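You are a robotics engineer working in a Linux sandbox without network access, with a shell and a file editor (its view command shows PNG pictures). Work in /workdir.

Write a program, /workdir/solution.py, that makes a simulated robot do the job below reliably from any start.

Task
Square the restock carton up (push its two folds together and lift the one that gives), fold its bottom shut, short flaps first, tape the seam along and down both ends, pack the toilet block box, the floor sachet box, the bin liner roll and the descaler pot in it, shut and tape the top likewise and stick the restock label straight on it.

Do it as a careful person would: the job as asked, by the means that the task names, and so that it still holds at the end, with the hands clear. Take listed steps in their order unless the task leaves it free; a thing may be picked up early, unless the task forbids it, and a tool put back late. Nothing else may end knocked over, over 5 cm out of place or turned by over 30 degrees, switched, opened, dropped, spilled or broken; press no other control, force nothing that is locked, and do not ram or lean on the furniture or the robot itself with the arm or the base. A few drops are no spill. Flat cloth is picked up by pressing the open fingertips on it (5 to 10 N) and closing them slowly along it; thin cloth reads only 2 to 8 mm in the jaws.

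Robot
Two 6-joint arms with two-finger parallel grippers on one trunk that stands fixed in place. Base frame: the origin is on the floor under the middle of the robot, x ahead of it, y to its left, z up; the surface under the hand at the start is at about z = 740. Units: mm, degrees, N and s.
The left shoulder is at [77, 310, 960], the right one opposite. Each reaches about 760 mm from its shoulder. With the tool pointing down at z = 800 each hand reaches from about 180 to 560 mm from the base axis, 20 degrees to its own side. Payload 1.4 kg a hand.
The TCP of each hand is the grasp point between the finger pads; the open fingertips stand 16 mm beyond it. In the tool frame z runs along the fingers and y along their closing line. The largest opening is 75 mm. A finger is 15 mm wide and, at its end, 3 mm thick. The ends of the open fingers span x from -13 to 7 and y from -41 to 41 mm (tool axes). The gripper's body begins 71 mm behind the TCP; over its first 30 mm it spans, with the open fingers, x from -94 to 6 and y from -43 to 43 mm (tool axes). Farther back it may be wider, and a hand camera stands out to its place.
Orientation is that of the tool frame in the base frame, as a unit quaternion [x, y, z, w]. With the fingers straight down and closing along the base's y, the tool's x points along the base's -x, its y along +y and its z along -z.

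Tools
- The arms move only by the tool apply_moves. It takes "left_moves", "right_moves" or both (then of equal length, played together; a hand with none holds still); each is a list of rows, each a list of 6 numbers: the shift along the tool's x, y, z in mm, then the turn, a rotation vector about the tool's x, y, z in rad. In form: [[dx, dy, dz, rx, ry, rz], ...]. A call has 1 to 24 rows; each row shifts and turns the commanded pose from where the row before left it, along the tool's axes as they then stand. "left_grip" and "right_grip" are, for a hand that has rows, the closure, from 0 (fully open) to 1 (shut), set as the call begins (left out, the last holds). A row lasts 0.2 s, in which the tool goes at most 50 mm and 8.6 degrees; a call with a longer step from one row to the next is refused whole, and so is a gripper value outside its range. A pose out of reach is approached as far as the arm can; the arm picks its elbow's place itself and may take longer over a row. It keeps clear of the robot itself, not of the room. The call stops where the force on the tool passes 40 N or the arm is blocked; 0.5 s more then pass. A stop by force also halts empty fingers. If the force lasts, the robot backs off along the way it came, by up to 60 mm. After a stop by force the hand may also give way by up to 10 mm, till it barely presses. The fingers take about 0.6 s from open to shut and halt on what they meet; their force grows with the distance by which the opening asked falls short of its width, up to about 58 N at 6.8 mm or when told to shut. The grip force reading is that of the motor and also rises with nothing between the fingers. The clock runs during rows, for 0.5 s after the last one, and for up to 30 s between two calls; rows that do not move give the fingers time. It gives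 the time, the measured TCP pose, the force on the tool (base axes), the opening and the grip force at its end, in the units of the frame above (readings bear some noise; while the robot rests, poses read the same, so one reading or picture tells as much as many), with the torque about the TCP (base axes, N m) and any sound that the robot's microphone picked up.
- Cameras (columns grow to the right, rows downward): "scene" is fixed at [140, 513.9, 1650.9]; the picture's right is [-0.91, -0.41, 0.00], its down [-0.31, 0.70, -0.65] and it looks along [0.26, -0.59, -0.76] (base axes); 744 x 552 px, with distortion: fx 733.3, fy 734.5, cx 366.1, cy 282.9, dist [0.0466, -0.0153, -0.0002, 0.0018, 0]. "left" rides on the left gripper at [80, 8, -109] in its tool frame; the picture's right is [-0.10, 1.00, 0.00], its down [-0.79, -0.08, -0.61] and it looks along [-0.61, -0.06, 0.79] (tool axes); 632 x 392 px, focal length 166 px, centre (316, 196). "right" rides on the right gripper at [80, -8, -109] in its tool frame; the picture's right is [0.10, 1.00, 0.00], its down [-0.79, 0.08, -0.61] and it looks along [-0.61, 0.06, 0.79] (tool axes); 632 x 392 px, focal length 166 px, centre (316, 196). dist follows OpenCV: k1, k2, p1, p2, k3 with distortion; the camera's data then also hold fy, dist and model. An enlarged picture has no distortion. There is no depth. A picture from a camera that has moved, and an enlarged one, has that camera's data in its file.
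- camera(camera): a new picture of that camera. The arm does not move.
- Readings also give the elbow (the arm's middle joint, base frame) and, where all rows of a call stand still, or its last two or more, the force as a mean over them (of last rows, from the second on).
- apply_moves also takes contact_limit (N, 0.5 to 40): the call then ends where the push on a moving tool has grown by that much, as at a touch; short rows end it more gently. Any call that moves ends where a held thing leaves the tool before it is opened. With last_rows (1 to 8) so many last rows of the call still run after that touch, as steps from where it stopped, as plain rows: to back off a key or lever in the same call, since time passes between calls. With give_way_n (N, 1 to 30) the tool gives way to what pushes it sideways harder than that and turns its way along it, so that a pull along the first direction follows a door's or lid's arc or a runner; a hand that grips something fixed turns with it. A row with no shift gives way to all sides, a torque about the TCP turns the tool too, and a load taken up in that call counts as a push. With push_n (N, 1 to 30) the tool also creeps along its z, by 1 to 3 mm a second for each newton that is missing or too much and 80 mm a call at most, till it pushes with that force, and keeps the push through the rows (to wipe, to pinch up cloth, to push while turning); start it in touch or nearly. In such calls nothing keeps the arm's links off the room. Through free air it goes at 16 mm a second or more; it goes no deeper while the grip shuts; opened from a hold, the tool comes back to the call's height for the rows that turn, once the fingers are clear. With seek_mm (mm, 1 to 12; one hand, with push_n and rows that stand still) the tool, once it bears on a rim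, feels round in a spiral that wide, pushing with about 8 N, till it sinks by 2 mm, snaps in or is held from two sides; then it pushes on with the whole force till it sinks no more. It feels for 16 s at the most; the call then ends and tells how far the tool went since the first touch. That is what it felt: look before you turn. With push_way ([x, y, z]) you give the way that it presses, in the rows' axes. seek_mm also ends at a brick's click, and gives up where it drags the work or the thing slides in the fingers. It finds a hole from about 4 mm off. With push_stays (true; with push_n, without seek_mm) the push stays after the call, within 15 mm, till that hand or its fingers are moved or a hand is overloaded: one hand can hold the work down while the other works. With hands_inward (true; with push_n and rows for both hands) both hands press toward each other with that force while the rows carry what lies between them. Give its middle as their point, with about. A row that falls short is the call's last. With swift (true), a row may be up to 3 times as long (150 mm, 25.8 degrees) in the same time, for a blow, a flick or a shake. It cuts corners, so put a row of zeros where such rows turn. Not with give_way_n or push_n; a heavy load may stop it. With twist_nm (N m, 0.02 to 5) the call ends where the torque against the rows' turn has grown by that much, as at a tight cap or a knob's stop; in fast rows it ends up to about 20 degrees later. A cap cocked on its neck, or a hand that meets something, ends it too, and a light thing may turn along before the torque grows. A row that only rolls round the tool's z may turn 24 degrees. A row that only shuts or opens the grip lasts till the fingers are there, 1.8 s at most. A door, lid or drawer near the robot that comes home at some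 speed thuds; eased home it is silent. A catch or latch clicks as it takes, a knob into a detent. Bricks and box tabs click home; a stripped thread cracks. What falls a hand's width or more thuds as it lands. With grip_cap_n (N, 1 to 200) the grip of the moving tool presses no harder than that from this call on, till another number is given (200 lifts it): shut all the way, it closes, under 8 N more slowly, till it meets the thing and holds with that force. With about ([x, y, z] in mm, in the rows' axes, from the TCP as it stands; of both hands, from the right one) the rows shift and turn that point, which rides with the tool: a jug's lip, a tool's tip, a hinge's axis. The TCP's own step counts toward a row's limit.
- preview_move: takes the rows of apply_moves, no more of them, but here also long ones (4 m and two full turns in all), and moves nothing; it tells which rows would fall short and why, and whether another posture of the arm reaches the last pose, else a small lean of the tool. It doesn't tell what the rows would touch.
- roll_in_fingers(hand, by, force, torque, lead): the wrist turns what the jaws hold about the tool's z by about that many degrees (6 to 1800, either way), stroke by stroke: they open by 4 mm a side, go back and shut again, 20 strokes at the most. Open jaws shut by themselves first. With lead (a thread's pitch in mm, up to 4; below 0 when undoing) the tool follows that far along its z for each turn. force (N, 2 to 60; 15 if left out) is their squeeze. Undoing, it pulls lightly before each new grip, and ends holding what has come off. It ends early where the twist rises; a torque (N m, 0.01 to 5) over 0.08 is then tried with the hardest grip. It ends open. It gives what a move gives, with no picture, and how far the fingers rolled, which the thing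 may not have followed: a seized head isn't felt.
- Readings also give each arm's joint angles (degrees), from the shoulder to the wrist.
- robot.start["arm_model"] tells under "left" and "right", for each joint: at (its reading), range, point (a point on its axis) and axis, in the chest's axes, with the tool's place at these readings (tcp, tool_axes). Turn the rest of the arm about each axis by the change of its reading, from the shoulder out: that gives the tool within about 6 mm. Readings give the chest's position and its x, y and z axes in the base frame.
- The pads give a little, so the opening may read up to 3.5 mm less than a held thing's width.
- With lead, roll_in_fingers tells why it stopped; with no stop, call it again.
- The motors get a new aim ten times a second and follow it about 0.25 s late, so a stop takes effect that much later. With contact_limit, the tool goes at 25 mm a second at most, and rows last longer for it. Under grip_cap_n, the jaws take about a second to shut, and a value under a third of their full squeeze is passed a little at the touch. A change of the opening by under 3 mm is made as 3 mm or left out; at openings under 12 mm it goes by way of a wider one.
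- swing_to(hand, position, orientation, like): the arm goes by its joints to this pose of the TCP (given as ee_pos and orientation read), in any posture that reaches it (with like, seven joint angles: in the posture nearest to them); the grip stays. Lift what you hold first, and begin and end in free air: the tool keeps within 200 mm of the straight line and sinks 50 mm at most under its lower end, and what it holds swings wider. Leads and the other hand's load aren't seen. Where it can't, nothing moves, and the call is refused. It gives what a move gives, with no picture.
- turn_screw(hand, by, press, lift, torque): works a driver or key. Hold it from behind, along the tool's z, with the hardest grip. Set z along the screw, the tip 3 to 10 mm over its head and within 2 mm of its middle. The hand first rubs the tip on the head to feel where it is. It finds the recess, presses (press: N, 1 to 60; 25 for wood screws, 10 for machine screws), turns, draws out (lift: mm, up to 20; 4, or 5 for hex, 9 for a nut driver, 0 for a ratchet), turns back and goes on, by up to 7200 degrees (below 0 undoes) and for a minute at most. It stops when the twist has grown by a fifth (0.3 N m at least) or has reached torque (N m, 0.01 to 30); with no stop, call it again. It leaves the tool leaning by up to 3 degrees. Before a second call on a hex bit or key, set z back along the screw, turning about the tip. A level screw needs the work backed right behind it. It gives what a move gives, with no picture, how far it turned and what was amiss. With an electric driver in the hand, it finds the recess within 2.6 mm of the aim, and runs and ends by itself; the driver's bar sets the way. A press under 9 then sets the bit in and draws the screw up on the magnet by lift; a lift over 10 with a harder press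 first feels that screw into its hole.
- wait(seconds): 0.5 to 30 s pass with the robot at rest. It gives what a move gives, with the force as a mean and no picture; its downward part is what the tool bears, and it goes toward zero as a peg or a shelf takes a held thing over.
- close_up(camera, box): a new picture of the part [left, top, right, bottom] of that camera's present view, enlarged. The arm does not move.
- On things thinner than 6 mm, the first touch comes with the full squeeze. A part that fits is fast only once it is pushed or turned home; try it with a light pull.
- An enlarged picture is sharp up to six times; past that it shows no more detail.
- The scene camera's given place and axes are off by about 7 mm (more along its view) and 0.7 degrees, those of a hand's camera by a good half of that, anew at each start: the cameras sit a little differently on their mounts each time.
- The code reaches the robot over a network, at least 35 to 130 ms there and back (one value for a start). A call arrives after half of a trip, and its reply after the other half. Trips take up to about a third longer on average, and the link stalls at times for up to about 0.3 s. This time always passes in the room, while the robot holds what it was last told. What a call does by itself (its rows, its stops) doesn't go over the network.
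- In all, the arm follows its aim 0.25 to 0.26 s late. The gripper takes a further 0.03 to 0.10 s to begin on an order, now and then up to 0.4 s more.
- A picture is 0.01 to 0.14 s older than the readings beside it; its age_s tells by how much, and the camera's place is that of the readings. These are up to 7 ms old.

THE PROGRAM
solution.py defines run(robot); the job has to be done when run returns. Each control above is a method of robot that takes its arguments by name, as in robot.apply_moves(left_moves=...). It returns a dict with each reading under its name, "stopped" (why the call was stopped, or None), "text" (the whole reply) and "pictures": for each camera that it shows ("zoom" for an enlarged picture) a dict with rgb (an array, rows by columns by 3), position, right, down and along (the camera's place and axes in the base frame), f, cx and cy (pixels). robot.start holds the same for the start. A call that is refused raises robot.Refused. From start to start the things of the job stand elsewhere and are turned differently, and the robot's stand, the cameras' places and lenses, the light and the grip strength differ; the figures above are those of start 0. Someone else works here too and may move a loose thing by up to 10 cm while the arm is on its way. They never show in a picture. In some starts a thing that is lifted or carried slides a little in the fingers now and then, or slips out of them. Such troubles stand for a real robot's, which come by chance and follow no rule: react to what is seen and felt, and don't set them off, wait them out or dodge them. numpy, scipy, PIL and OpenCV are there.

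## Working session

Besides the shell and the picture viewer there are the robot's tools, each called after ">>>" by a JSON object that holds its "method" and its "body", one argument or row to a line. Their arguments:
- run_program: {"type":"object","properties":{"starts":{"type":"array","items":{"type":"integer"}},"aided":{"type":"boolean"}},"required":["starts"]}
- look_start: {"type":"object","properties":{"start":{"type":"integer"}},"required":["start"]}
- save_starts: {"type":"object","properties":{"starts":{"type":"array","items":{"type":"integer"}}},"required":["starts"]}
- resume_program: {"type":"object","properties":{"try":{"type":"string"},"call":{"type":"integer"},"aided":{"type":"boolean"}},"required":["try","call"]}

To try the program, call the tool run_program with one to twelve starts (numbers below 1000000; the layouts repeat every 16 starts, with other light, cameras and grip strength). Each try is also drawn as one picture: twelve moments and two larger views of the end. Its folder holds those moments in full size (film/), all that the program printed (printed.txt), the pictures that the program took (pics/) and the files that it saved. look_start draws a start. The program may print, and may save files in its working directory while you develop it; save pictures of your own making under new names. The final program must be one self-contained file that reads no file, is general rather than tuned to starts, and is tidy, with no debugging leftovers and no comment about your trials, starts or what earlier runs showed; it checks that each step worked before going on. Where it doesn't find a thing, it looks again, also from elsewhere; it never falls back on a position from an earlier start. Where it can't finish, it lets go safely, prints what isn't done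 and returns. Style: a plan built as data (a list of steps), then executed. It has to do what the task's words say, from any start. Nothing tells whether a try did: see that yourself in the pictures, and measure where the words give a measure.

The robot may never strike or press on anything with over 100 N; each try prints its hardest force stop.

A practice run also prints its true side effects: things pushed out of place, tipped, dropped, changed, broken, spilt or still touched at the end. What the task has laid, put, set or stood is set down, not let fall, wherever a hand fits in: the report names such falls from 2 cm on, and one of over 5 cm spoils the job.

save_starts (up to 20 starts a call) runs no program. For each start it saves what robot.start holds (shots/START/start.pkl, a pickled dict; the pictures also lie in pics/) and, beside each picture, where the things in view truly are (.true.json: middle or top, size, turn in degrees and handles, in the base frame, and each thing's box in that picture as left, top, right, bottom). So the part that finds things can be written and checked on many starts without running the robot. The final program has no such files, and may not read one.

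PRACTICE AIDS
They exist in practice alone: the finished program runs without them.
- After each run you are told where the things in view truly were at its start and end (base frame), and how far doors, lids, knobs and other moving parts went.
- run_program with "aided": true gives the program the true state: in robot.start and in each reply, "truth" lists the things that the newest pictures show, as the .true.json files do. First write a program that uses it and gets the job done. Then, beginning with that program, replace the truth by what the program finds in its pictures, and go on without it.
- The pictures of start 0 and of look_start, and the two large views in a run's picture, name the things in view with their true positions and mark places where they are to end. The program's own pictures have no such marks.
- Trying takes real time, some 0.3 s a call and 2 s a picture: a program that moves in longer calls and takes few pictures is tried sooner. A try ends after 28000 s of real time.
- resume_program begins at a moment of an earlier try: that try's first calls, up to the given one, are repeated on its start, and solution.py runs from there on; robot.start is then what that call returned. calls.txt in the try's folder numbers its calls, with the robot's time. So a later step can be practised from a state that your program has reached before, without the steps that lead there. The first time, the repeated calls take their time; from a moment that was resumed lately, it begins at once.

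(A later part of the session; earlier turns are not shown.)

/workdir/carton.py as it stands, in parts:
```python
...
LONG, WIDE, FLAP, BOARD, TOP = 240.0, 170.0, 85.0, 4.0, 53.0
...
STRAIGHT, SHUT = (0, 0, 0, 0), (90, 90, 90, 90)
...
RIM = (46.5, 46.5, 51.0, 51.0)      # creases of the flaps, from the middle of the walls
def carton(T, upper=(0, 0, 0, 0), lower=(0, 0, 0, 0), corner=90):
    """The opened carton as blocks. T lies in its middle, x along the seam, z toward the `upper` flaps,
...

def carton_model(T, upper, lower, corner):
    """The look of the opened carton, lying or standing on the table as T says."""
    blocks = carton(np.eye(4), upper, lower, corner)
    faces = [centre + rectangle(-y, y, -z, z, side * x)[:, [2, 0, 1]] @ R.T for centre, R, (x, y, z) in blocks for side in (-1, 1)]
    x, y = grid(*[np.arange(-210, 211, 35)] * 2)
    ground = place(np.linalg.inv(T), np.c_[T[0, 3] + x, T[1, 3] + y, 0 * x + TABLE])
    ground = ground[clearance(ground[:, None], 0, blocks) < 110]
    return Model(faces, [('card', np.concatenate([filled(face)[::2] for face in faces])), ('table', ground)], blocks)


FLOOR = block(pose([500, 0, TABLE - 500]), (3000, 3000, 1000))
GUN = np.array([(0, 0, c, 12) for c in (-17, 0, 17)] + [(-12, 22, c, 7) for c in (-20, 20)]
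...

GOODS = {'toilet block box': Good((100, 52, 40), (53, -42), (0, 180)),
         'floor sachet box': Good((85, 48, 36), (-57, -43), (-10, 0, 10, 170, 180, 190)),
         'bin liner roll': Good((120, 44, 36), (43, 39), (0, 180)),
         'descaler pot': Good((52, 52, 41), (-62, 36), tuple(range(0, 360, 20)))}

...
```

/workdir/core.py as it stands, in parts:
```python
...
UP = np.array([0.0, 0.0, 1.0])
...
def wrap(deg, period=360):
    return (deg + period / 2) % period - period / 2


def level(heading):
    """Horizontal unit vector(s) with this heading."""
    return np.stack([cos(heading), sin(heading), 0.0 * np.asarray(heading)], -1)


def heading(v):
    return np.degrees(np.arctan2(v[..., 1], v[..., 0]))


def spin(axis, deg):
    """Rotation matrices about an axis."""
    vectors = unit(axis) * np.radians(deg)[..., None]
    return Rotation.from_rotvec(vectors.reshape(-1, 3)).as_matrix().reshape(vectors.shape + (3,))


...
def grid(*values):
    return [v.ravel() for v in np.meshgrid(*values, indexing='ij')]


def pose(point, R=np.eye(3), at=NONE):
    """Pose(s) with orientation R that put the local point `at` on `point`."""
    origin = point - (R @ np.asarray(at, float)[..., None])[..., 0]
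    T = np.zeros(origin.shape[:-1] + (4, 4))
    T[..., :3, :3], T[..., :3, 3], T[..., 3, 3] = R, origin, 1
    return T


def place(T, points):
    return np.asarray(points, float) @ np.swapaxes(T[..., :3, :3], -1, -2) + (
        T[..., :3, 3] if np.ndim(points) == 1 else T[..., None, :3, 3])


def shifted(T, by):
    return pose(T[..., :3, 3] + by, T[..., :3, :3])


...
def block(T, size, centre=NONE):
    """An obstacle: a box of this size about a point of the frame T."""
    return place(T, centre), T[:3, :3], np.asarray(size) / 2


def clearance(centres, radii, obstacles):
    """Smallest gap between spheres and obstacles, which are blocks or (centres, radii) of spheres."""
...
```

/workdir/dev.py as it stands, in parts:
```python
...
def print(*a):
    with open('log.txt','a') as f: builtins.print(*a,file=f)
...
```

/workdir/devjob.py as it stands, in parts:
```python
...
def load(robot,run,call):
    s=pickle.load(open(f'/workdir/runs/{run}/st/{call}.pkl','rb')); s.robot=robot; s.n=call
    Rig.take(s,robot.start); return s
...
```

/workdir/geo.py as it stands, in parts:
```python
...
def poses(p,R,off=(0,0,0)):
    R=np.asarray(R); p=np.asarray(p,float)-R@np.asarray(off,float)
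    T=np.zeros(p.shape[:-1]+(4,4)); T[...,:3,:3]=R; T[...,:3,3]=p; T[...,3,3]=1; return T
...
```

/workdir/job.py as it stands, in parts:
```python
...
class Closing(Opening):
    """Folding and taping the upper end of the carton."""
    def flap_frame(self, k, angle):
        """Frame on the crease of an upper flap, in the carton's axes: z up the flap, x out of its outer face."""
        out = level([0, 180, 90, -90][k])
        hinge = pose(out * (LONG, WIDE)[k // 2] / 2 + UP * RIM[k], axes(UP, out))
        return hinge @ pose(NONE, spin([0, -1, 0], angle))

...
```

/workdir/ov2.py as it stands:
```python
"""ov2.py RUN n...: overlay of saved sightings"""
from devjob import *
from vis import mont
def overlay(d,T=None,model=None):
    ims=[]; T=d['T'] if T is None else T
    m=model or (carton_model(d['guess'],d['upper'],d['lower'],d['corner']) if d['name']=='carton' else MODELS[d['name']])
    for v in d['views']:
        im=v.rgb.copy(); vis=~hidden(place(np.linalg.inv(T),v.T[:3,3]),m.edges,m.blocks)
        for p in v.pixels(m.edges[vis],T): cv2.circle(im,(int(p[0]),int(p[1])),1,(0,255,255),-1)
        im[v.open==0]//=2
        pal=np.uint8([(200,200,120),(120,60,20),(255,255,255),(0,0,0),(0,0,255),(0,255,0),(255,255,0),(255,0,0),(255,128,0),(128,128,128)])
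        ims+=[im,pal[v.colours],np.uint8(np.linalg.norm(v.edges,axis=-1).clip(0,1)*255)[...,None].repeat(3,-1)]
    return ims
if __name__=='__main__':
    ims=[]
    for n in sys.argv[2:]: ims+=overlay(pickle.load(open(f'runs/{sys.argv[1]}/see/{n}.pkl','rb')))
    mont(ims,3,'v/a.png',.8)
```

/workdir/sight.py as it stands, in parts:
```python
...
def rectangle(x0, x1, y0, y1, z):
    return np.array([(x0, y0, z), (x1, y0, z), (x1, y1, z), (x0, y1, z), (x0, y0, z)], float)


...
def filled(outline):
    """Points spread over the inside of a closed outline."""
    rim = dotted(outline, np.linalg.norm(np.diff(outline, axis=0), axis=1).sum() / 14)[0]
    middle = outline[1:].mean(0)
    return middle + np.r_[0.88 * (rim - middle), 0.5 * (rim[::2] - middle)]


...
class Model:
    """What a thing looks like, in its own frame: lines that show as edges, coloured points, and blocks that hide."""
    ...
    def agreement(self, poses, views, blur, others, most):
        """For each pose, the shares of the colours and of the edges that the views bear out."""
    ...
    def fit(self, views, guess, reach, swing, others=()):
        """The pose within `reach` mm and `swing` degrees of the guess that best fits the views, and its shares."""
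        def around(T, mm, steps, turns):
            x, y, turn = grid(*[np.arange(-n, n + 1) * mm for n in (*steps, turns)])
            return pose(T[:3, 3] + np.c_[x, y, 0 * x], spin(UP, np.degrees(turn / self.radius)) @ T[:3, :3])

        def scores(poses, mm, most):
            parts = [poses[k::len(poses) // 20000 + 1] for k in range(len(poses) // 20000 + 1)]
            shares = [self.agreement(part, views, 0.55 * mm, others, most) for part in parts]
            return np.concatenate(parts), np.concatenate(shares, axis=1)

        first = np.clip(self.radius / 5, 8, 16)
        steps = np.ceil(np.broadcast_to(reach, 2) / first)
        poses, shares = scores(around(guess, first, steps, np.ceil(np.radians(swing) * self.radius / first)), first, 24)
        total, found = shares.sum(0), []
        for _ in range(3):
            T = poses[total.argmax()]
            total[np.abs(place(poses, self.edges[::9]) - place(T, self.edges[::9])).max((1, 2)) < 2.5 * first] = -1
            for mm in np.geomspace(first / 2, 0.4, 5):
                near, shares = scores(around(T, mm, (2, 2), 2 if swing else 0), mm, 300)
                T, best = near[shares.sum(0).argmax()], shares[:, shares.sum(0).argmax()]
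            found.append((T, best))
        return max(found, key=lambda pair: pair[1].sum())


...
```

```bash
cd /workdir && sed -i 's/(53, -42)/(53, -47)/; s/(-57, -43)/(-57, -47)/; s/(43, 39)/(43, 16)/; s/(-62, 36)/(-62, 22)/' carton.py && sed -n 268,284p sight.py && cat > e1.py <<'E'
"""evaluate carton sightings"""
import sys,glob,time
from devjob import *
def true_angles(d,T):
    """flap angles in the model's order for the upper end, from truth"""
    out=[]
    for k in range(4):
        h=place(T,level([0,180,90,-90][k])*(LONG,WIDE)[k//2]/2+UP*RIM[k])
        c=[(np.linalg.norm(np.array(t['pivot'])-h),t['now']) for n,t in d['truth'].items() if n.endswith('flap')]
        out.append(round(min(c)[1]) if c and min(c)[0]<40 else None)
    return out
def sightings_(runs):
    for r in runs:
        for f in sorted(glob.glob(f'runs/{r}/see/*.pkl'),key=lambda f:int(f.split('/')[-1][:-4])):
            d=pickle.load(open(f,'rb'))
            if d['name']=='carton': yield r[:3]+'/'+f.split('/')[-1][:-4],d
if __name__=='__main__':
  for tag,d in sightings_(sys.argv[1:]):
    T,views=d['T'],d['views']; up=list(d['upper']); t=time.time()
    def sc(u): return carton_model(T,u,d['lower'],d['corner']).agreement(T[None],views,1.0,[],300)[:,0]
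    s0=sc(up)
    for k in range(4):
        A=np.arange(0,121,10); S=[sc(up[:k]+[a]+up[k+1:]).sum() for a in A]; up[k]=int(A[np.argmax(S)])
    print(tag,len(views),(s0*100).round(),d['upper'],'est',up,(sc(up)*100).round(),'true',true_angles(d,T),round(time.time()-t,1))
E
python3 e1.py 058_start2 059_start2
```

```text
    def fit(self, views, guess, reach, swing, others=()):
        """The pose within `reach` mm and `swing` degrees of the guess that best fits the views, and its shares."""
        def around(T, mm, steps, turns):
            x, y, turn = grid(*[np.arange(-n, n + 1) * mm for n in (*steps, turns)])
            return pose(T[:3, 3] + np.c_[x, y, 0 * x], spin(UP, np.degrees(turn / self.radius)) @ T[:3, :3])

        def scores(poses, mm, most):
            parts = [poses[k::len(poses) // 20000 + 1] for k in range(len(poses) // 20000 + 1)]
            shares = [self.agreement(part, views, 0.55 * mm, others, most) for part in parts]
            return np.concatenate(parts), np.concatenate(shares, axis=1)

        first = np.clip(self.radius / 5, 8, 16)
        steps = np.ceil(np.broadcast_to(reach, 2) / first)
        poses, shares = scores(around(guess, first, steps, np.ceil(np.radians(swing) * self.radius / first)), first, 24)
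        total, found = shares.sum(0), []
        for _ in range(3):
            T = poses[total.argmax()]
058/3 2 [68. 29.] (0, 0, 0, 0) est [40, 10, 100, 10] [70. 29.] true [0, 0, None, 0] 0.5
058/4 1 [51. 15.] (0, 0, 0, 0) est [0, 0, 10, 0] [51. 15.] true [0, 0, 0, 0] 0.3
058/5 1 [53. 19.] (0, 0, 0, 0) est [100, 110, 70, 0] [63. 16.] true [0, 0, 0, 0] 0.3
058/7 2 [65. 29.] (68, 68, 0, 0) est [70, 70, 0, 120] [64. 30.] true [74, 71, -1, -1] 0.5
058/8 2 [59. 35.] (88, 88, 55, 0) est [110, 90, 80, 100] [63. 35.] true [89, 86, 57, -1] 0.5
058/9 2 [73. 29.] (90, 90, 90, 0) est [90, 90, 90, 110] [72. 31.] true [90, 90, 90, -1] 0.5
058/10 2 [63. 24.] (90, 90, 90, 90) est [120, 120, 90, 120] [64. 25.] true [90, 90, 90, 89] 0.5
058/12 1 [30. 15.] (90, 90, 90, 90) est [70, 80, 60, 90] [34. 15.] true [None, None, None, None] 0.3
058/13 2 [63.  7.] (0, 0, 0, 0) est [10, 0, 80, 0] [63.  8.] true [None, None, None, 1] 0.5
058/14 4 [71. 10.] (0, 0, 0, 0) est [50, 20, 40, 0] [71. 11.] true [None, None, None, 1] 0.7
058/15 4 [76. 18.] (0, 0, 0, 0) est [10, 40, 0, 0] [76. 19.] true [None, None, None, None] 0.7
058/16 1 [48.  1.] (0, 0, 0, 0) est [0, 70, 0, 120] [57.  1.] true [None, None, None, None] 0.3
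058/17 1 [33. 12.] (0, 0, 0, 0) est [0, 10, 50, 0] [37. 13.] true [None, None, None, None] 0.3
058/18 2 [52. 11.] (0, 0, 0, 0) est [0, 0, 0, 100] [59.  9.] true [None, None, None, None] 0.4
058/19 3 [55.  7.] (0, 0, 0, 0) est [0, 0, 0, 110] [62.  5.] true [None, None, None, None] 0.6
058/20 3 [70.  5.] (0, 0, 0, 0) est [20, 10, 0, 110] [73.  4.] true [None, None, None, None] 0.6
059/3 2 [70. 25.] (0, 0, 0, 0) est [30, 0, 100, 0] [70. 26.] true [0, 0, None, 0] 0.5
059/4 1 [50. 22.] (0, 0, 0, 0) est [0, 0, 0, 0] [50. 22.] true [0, 0, 0, 0] 0.3
059/5 1 [51. 22.] (0, 0, 0, 0) est [110, 0, 40, 0] [63. 23.] true [0, 0, 0, 0] 0.3
059/7 2 [66. 22.] (68, 68, 0, 0) est [40, 70, 20, 110] [69. 23.] true [74, 71, -1, -1] 0.5
059/8 2 [60. 34.] (88, 88, 55, 0) est [110, 90, 80, 120] [63. 35.] true [89, 86, 56, -1] 0.5
059/9 2 [70. 30.] (90, 90, 90, 0) est [110, 90, 90, 120] [69. 33.] true [90, 90, 90, -1] 0.5
059/10 2 [67. 24.] (90, 90, 90, 90) est [120, 100, 90, 90] [68. 24.] true [90, 90, 90, 90] 0.5
059/12 1 [50. 27.] (90, 90, 90, 90) est [90, 40, 70, 100] [51. 29.] true [90, 90, 90, 90] 0.3
059/13 2 [49.  8.] (0, 0, 0, 0) est [10, 0, 0, 120] [55.  8.] true [None, None, None, 1] 0.5
059/14 4 [58. 27.] (0, 0, 0, 0) est [0, 0, 40, 20] [60. 26.] true [0, 0, None, None] 0.7
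059/15 1 [47. 17.] (0, 0, 0, 0) est [10, 0, 0, 120] [55. 12.] true [0, 0, 1, 1] 0.3
059/16 1 [46. 21.] (0, 0, 0, 0) est [120, 0, 0, 0] [47. 21.] true [0, 0, 1, -1] 0.3
059/23 2 [56. 14.] (68, 68, 0, 0) est [10, 0, 40, 0] [64. 18.] true [133, 4, 2, -1] 0.5
059/24 4 [53. 19.] (68, 68, 0, 0) est [20, 120, 30, 0] [60. 20.] true [133, 4, 2, -1] 0.8
```

```bash
cd /workdir && python3 ov2.py 059_start2 5 7 12 16
```

```text
(no output)
```

View /workdir/v/a.png

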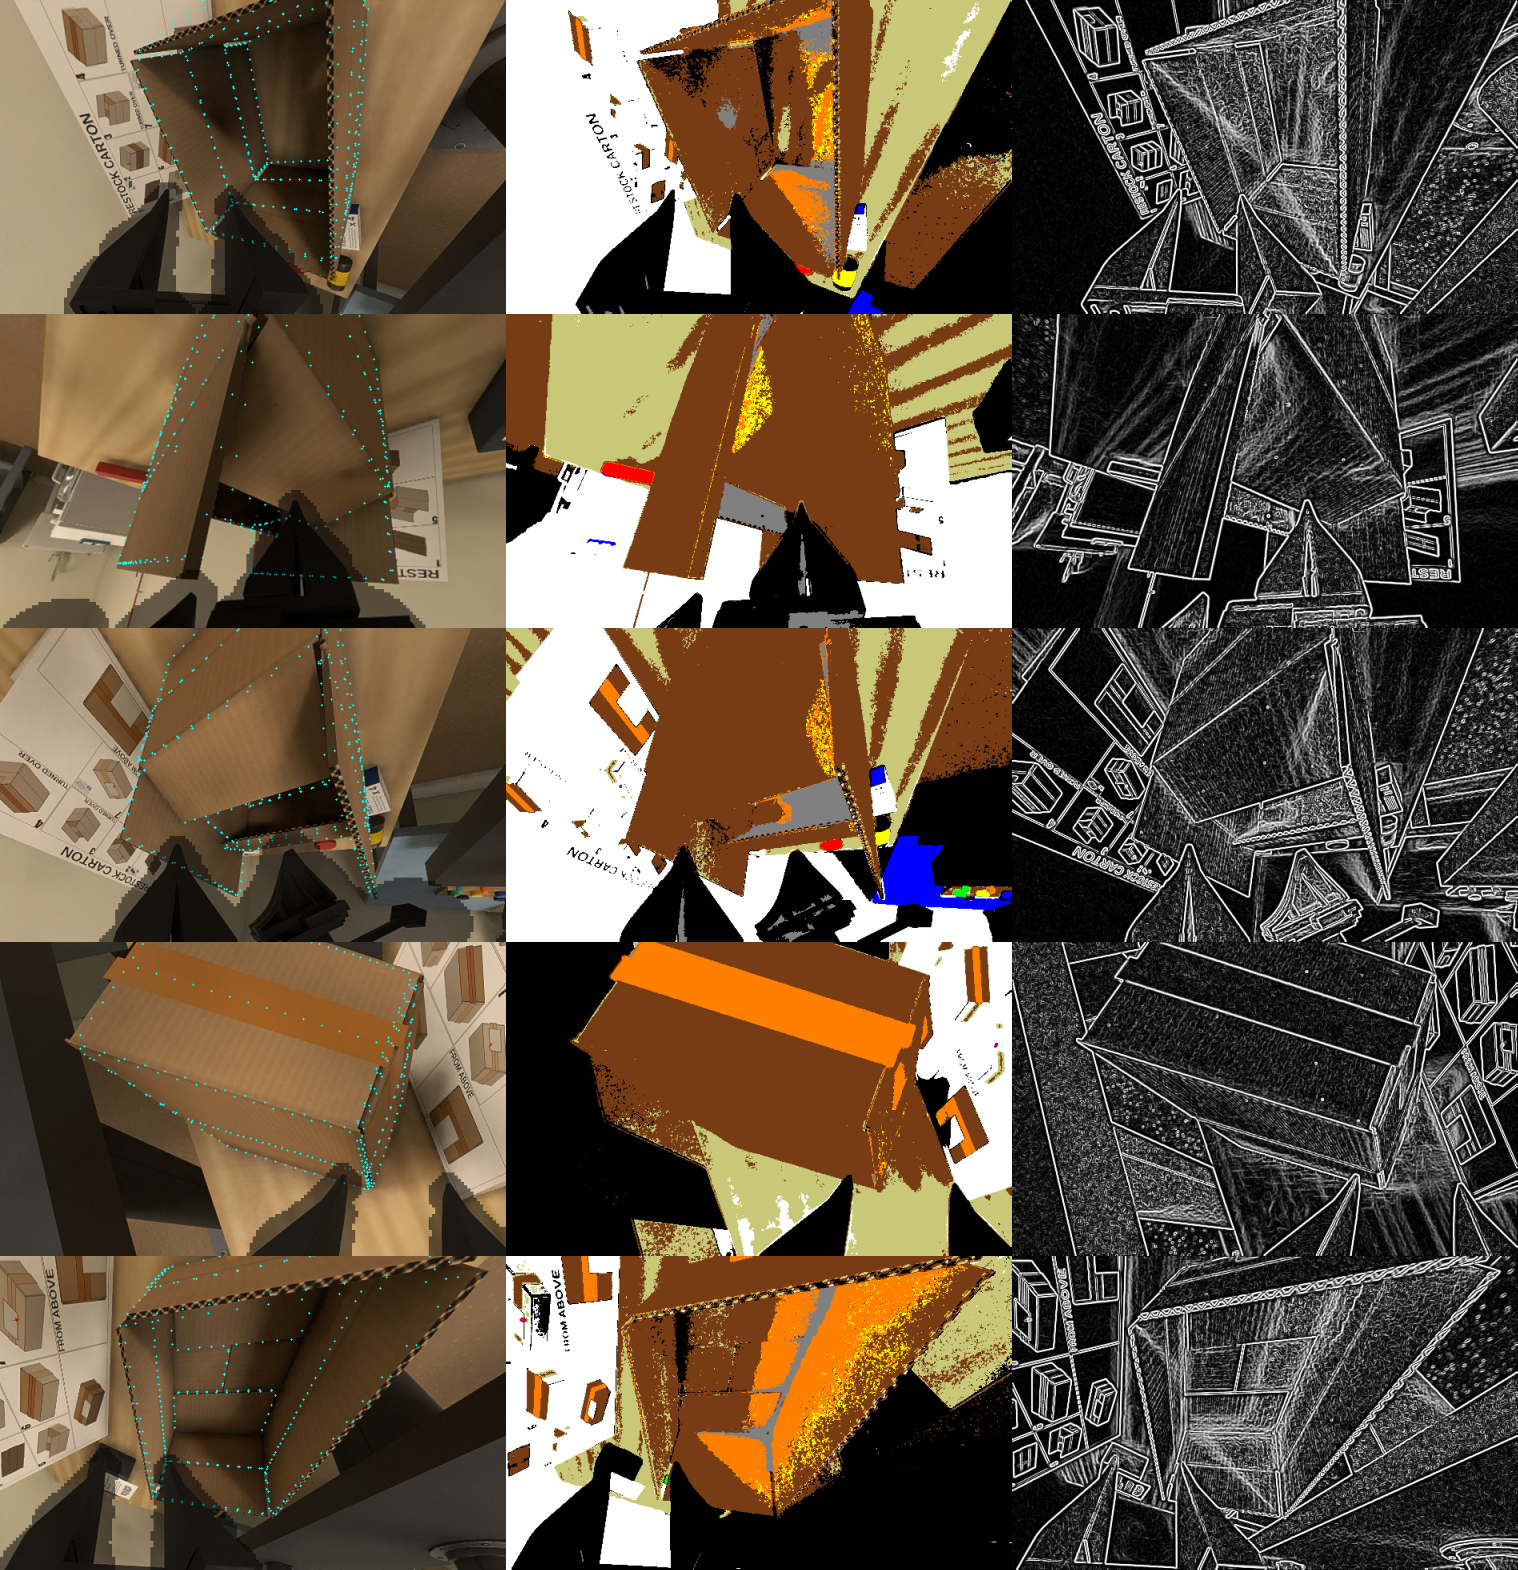

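```bash
cd /workdir && cat > e2.py <<'E'
from e1 import *
def flap_model(k):
    y=(WIDE,LONG)[k//2]/2-3
    return Model([np.array([(x,-y,10),(x,-y,FLAP),(x,y,FLAP),(x,y,10)]) for x in (-2,2)],[('card',np.array([[0,0,40.]]))],[block(np.eye(4),(BOARD,2*y,FLAP),UP*FLAP/2)])
FM=[flap_model(0),flap_model(2)]
for tag,d in sightings_(sys.argv[1:]):
    T,views=d['T'],d['views']; up=list(d['upper']); t=time.time(); o=[]
    tr=true_angles(d,T)
    if tr.count(None)>2: continue
    for k in range(4):
        A=np.arange(-15,131,2.); B=carton(T,d['upper'],d['lower'],d['corner']); del B[3*k+1]
        S=np.array([FM[k//2].agreement(F[None],views,1.2,B,99)[1,0] for F in T@Closing.flap_frame(None,k,A)])
        i=S.argmax(); far=np.abs(A-A[i])>14
        o.append(f'{tr[k]}:{A[i]:.0f}({100*S[i]:.0f}/{100*S[far].max():.0f})')
    print(tag,len(views),*o,round(time.time()-t,1))
E
python3 e2.py 058_start2 059_start2
```

```text
058/3 2 0:-11(25/15) 0:-13(26/14) None:127(30/21) 0:15(18/11) 0.8
058/4 1 0:-15(20/13) 0:15(28/10) 0:75(31/21) 0:3(34/33) 0.5
058/5 1 0:31(8/8) 0:-1(20/1) 0:89(24/18) 0:-3(41/27) 0.5
058/7 2 74:69(45/24) 71:69(44/30) -1:3(20/19) -1:-13(26/13) 0.9
058/8 2 89:85(17/3) 86:85(46/30) 57:55(58/57) -1:85(45/41) 0.9
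058/9 2 90:89(35/23) 90:89(39/6) 90:63(30/29) -1:103(50/44) 1.0
058/10 2 90:125(88/25) 90:5(30/8) 90:91(47/25) 89:89(21/20) 0.9
059/3 2 0:-5(32/31) 0:-1(14/12) None:129(26/16) 0:15(20/19) 0.7
059/4 1 0:-3(28/28) 0:25(24/4) 0:-5(40/18) 0:77(29/29) 0.5
059/5 1 0:71(6/5) 0:-7(9/1) 0:91(26/19) 0:-3(36/28) 0.4
059/7 2 74:71(44/15) 71:69(37/20) -1:-7(13/8) -1:-7(27/15) 1.0
059/8 2 89:85(20/4) 86:85(42/30) 56:83(57/54) -1:-1(45/44) 0.9
059/9 2 90:89(34/22) 90:89(39/7) 90:63(31/28) -1:101(53/46) 1.0
059/10 2 90:119(79/18) 90:5(27/10) 90:89(40/26) 90:87(26/18) 0.9
059/12 1 90:79(3/3) 90:-15(27/9) 90:103(44/22) 90:73(20/17) 0.4
059/14 4 0:1(49/14) 0:-1(37/27) None:-3(73/21) None:-1(32/18) 1.1
059/15 1 0:-15(29/14) 0:-3(14/13) 1:-3(58/42) 1:83(36/33) 0.5
059/16 1 0:-5(31/25) 0:127(21/11) 1:31(16/13) -1:-3(33/30) 0.4
059/23 2 133:-11(8/6) 4:7(23/9) 2:105(39/24) -1:127(40/34) 0.9
059/24 4 133:129(16/1) 4:1(23/14) 2:105(29/23) -1:-1(53/37) 1.7
```

```bash
cd /workdir && python3 - <<'E'
s=open('carton.py').read()
a=s.index("def carton_model("); b=s.index("FLOOR = block")
new='''def carton_model(T, upper, lower, corner, taped=False):
    """The look of the opened carton, lying or standing on the table as T says."""
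    blocks, lines, paint = carton(np.eye(4), upper, lower, corner), [], []
    bends = np.transpose([STRAIGHT, upper, lower]).ravel()
    for k, (centre, R, (x, y, z)) in enumerate(blocks):
        inner, outer = (centre + rectangle(-y, y, -z, z, side * x)[:, [2, 0, 1]] @ R.T for side in (-1, 1))
        lines += [outer if bends[k] > 20 else outer[1:], inner[1:]] if k % 3 else [outer[1:3], outer[3:], inner[1:3]]
        paint.append(('card', filled(outer)[::2]))
    x, y = grid(*[np.arange(-210, 211, 35)] * 2)
    ground = place(np.linalg.inv(T), np.c_[T[0, 3] + x, T[1, 3] + y, 0 * x + TABLE])
    paint.append(('table', ground[clearance(ground[:, None], 0, blocks) < 110][::2]))
    if taped:
        paint = [(colour, points[(np.abs(points[:, 1]) > 30) | (points[:, 2] < -20)]) for colour, points in paint]
        lines, paint = lines + [TAPE], paint + [('orange', filled(TAPE))]
    return Model(lines, paint, blocks)


TAPE = rectangle(-122, 122, -24, 24, TOP + 0.5)
'''
open('carton.py','w').write(s[:a]+new+s[b:])
E
cat > e3.py <<'E'
from e1 import *
for tag,d in sightings_(sys.argv[1:]):
    views,G,Q=d['views'],d['guess'],d['Q']; t=time.time()
    m=carton_model(G,d['upper'],d['lower'],d['corner'],tag=='059/12')
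    T,s=m.fit(views,G,50,15); T2,s2=m.fit(views,shifted(T,[45,-40,0])@pose(NONE,spin(T[2,:3],20)),12,5)
    e=lambda T:(None if Q is None else (T-Q)[:3,3].round(),None if Q is None else round(wrap(heading(T[:3,0])-heading(Q[:3,0]),180),1))
    print(tag,len(views),(s*100).round(),*e(T),'| old',*e(d['T']),'| off',(s2*100).round(),round(time.time()-t,1))
E
python3 e3.py 058_start2 059_start2 | sed 's/\[ */[/g; s/\. /  /g; s/\.\]/]/g; s/  */ /g'
```

```text
058/3 2 [79 33] [3 2 -1] 0.5 | old [1 1 -1] 0.1 | off [77 19] 0.2
058/4 1 [55 19] [1 2 -2] 2.3 | old [9 -3 -2] 1.5 | off [54 8] 0.1
058/5 1 [55 29] [6 -11 -0] 5.3 | old [6 -7 -0] 3.7 | off [53 26] 0.1
058/7 2 [71 31] [-0 0 -0] 1.1 | old [-0 0 -0] 1.2 | off [68 14] 0.2
058/8 2 [71 34] [5 -2 -0] 1.0 | old [5 -2 -0] 1.0 | off [72 14] 0.2
058/9 2 [78 29] [2 -3 -0] 1.6 | old [2 -2 -0] 1.1 | off [77 19] 0.2
058/10 2 [71 27] [3 -5 -0] 0.7 | old [1 2 -0] 1.0 | off [72 10] 0.2
058/12 1 [50 8] [28 -81 -0] 68.3 | old [66 -161 -0] 29.1 | off [50 8] 0.1
058/13 2 [69 14] [133 69 -75] 4.3 | old [133 57 -75] 45.2 | off [71 14] 0.2
058/14 4 [71 13] [134 75 -75] 3.7 | old [122 6 -75] -10.8 | off [71 11] 0.4
058/15 4 [69 11] [128 62 -75] 7.1 | old [100 -1 -75] 0.2 | off [79 9] 0.4
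058/16 1 [62 2] [75 100 -99] 16.1 | old [98 83 -99] 4.6 | off [56 2] 0.1
058/17 1 [45 13] [109 42 -75] -4.4 | old [-4 6 -75] 2.5 | off [49 6] 0.1
058/18 2 [56 22] [30 17 -75] -0.2 | old [117 45 -75] -4.7 | off [61 7] 0.2
058/19 3 [64 10] [80 33 -75] 2.1 | old [108 43 -75] -4.3 | off [67 3] 0.3
058/20 3 [69 10] [41 32 -75] -13.0 | old [87 26 -75] -31.7 | off [76 8] 0.3
059/3 2 [77 33] [-3 -2 1] -1.2 | old [1 -3 1] 1.4 | off [75 25] 0.2
059/4 1 [55 20] [0 -6 -1] 2.6 | old [1 -7 -1] 2.9 | off [50 5] 0.1
059/5 1 [57 29] [7 -19 -1] 6.8 | old [4 -13 -1] 4.5 | off [51 18] 0.1
059/7 2 [74 25] [2 1 -0] 0.9 | old [2 -2 -0] 0.9 | off [70 15] 0.2
059/8 2 [72 33] [5 -3 -0] 1.4 | old [5 -3 -0] 1.3 | off [75 14] 0.2
059/9 2 [80 28] [3 -3 -0] 1.8 | old [2 -2 -0] 1.7 | off [76 17] 0.2
059/10 2 [74 25] [-2 -0 -0] 1.0 | old [-2 2 -0] 1.2 | off [74 18] 0.2
059/12 1 [66 27] [2 2 -0] 0.2 | old [-4 3 -0] 0.7 | off [65 9] 0.1
059/13 2 [70 16] [5 3 -2] 9.0 | old [-2 31 -2] 52.1 | off [66 11] 0.2
059/14 4 [66 29] [6 -6 -2] 1.0 | old [-0 -3 -2] 1.1 | off [66 17] 0.4
059/15 1 [50 23] [0 -6 -2] 0.7 | old [2 -4 -2] 0.5 | off [46 7] 0.1
059/16 1 [58 22] [2 0 1] -0.2 | old [2 2 1] 0.7 | off [41 4] 0.1
059/23 2 [64 14] [16 -9 1] -8.6 | old [8 -6 1] -4.4 | off [67 5] 0.2
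059/24 4 [70 16] [5 2 1] -0.3 | old [6 3 1] -0.7 | off [61 8] 0.4
```

```bash
cd /workdir && sed -i 's/first)), first, 24)/first)), first, 24 if steps.prod() > 100 else 80)/; s/        for _ in range(3):\n            T = poses/XX/' sight.py && python3 - <<'E'
s=open('sight.py').read()
s=s.replace("        for _ in range(3):\n            T = poses[total.argmax()]","        for _ in range(7):\n            T = poses[total.argmax()]")
s=s.replace("< 2.5 * first] = -1","< 1.6 * first] = -1")
open('sight.py','w').write(s)
E
cat > e3.py <<'E'
from e1 import *
for tag,d in sightings_(sys.argv[1:]):
    views,G,Q=d['views'],d['guess'],d['Q']; t=time.time()
    if tag[:3]=='058' and int(tag[4:])>12: continue
    e=lambda T:(None if Q is None else (T-Q)[:3,3].round(),None if Q is None else round(wrap(heading(T[:3,0])-heading(Q[:3,0]),180),1))
    o=[]
    for c in ((74,80,86,92) if d['corner']!=90 else (90,)):
        m=carton_model(G,d['upper'],d['lower'],c,tag=='059/12')
        T,s=m.fit(views,G,50,15); o+=[c,(s*100).round(),*e(T),'|']
    print(tag,len(views),[round(t['now']) for n,t in d['truth'].items() if n.endswith('left wall')],*o,round(time.time()-t,1))
E
python3 e3.py 058_start2 059_start2 | sed 's/\[ */[/g; s/\. /  /g; s/\.\]/]/g; s/  */ /g'
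```

```text
058/3 2 [82] 74 [76 23] [4 -10 -1] 3.1 | 80 [81 26] [2 -1 -1] 0.3 | 86 [80 27] [2 -1 -1] -0.0 | 92 [76 27] [1 -14 -1] 0.9 | 1.0
058/4 1 [82] 74 [54 17] [-2 -13 -2] 0.6 | 80 [56 17] [-1 3 -2] 3.2 | 86 [53 16] [1 6 -2] 1.3 | 92 [55 17] [5 -13 -2] 1.2 | 0.5
058/5 1 [82] 74 [57 25] [4 9 -0] 6.3 | 80 [58 28] [3 -0 -0] 4.6 | 86 [55 29] [6 -11 -0] 5.3 | 92 [56 24] [7 -10 -0] 3.2 | 0.6
058/7 2 [88] 74 [70 18] [3 0 -0] 14.5 | 80 [74 21] [-1 -3 -0] 0.8 | 86 [75 22] [3 1 -0] 0.9 | 92 [74 26] [2 -8 -0] 1.6 | 1.1
058/8 2 [88] 90 [71 34] [5 -2 -0] 1.0 | 0.3
058/9 2 [88] 90 [78 29] [2 -3 -0] 1.6 | 0.3
058/10 2 [88] 90 [71 27] [3 -5 -0] 0.7 | 0.3
058/12 1 [88] 90 [44 9] [28 -104 -0] 67.1 | 0.1
059/3 2 [77] 74 [73 35] [4 7 1] 0.1 | 80 [76 33] [1 1 1] 0.8 | 86 [77 35] [-5 -12 1] -1.5 | 92 [77 35] [-8 -21 1] -1.9 | 0.9
059/4 1 [77] 74 [57 15] [-1 3 -1] 3.5 | 80 [54 22] [2 1 -1] -0.1 | 86 [56 22] [2 -10 -1] 1.7 | 92 [54 23] [-1 -17 -1] 0.5 | 0.5
059/5 1 [77] 74 [58 29] [2 2 -1] 5.8 | 80 [60 32] [3 -7 -1] 5.5 | 86 [57 29] [7 -19 -1] 6.8 | 92 [59 25] [8 -22 -1] 4.6 | 0.5
059/7 2 [88] 74 [71 16] [-4 13 -0] 0.4 | 80 [74 19] [1 13 -0] -0.7 | 86 [74 25] [2 1 -0] 0.9 | 92 [76 26] [7 -5 -0] -0.5 | 1.1
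059/8 2 [88] 90 [72 33] [5 -3 -0] 1.4 | 0.3
059/9 2 [88] 90 [80 28] [3 -3 -0] 1.8 | 0.3
059/10 2 [88] 90 [72 29] [3 -4 -0] 1.1 | 0.3
059/12 1 [] 90 [66 27] [2 2 -0] 0.2 | 0.2
059/13 2 [88] 90 [57 33] [-2 -4 -2] 2.2 | 0.2
059/14 4 [88] 90 [64 27] [7 -3 -2] 2.3 | 0.5
059/15 1 [88] 90 [50 23] [0 -6 -2] 0.7 | 0.1
059/16 1 [] 90 [58 22] [2 0 1] -0.2 | 0.1
059/23 2 [] 90 [66 13] [10 -7 1] -4.7 | 0.3
059/24 4 [] 90 [70 16] [5 1 1] -0.3 | 0.5
```

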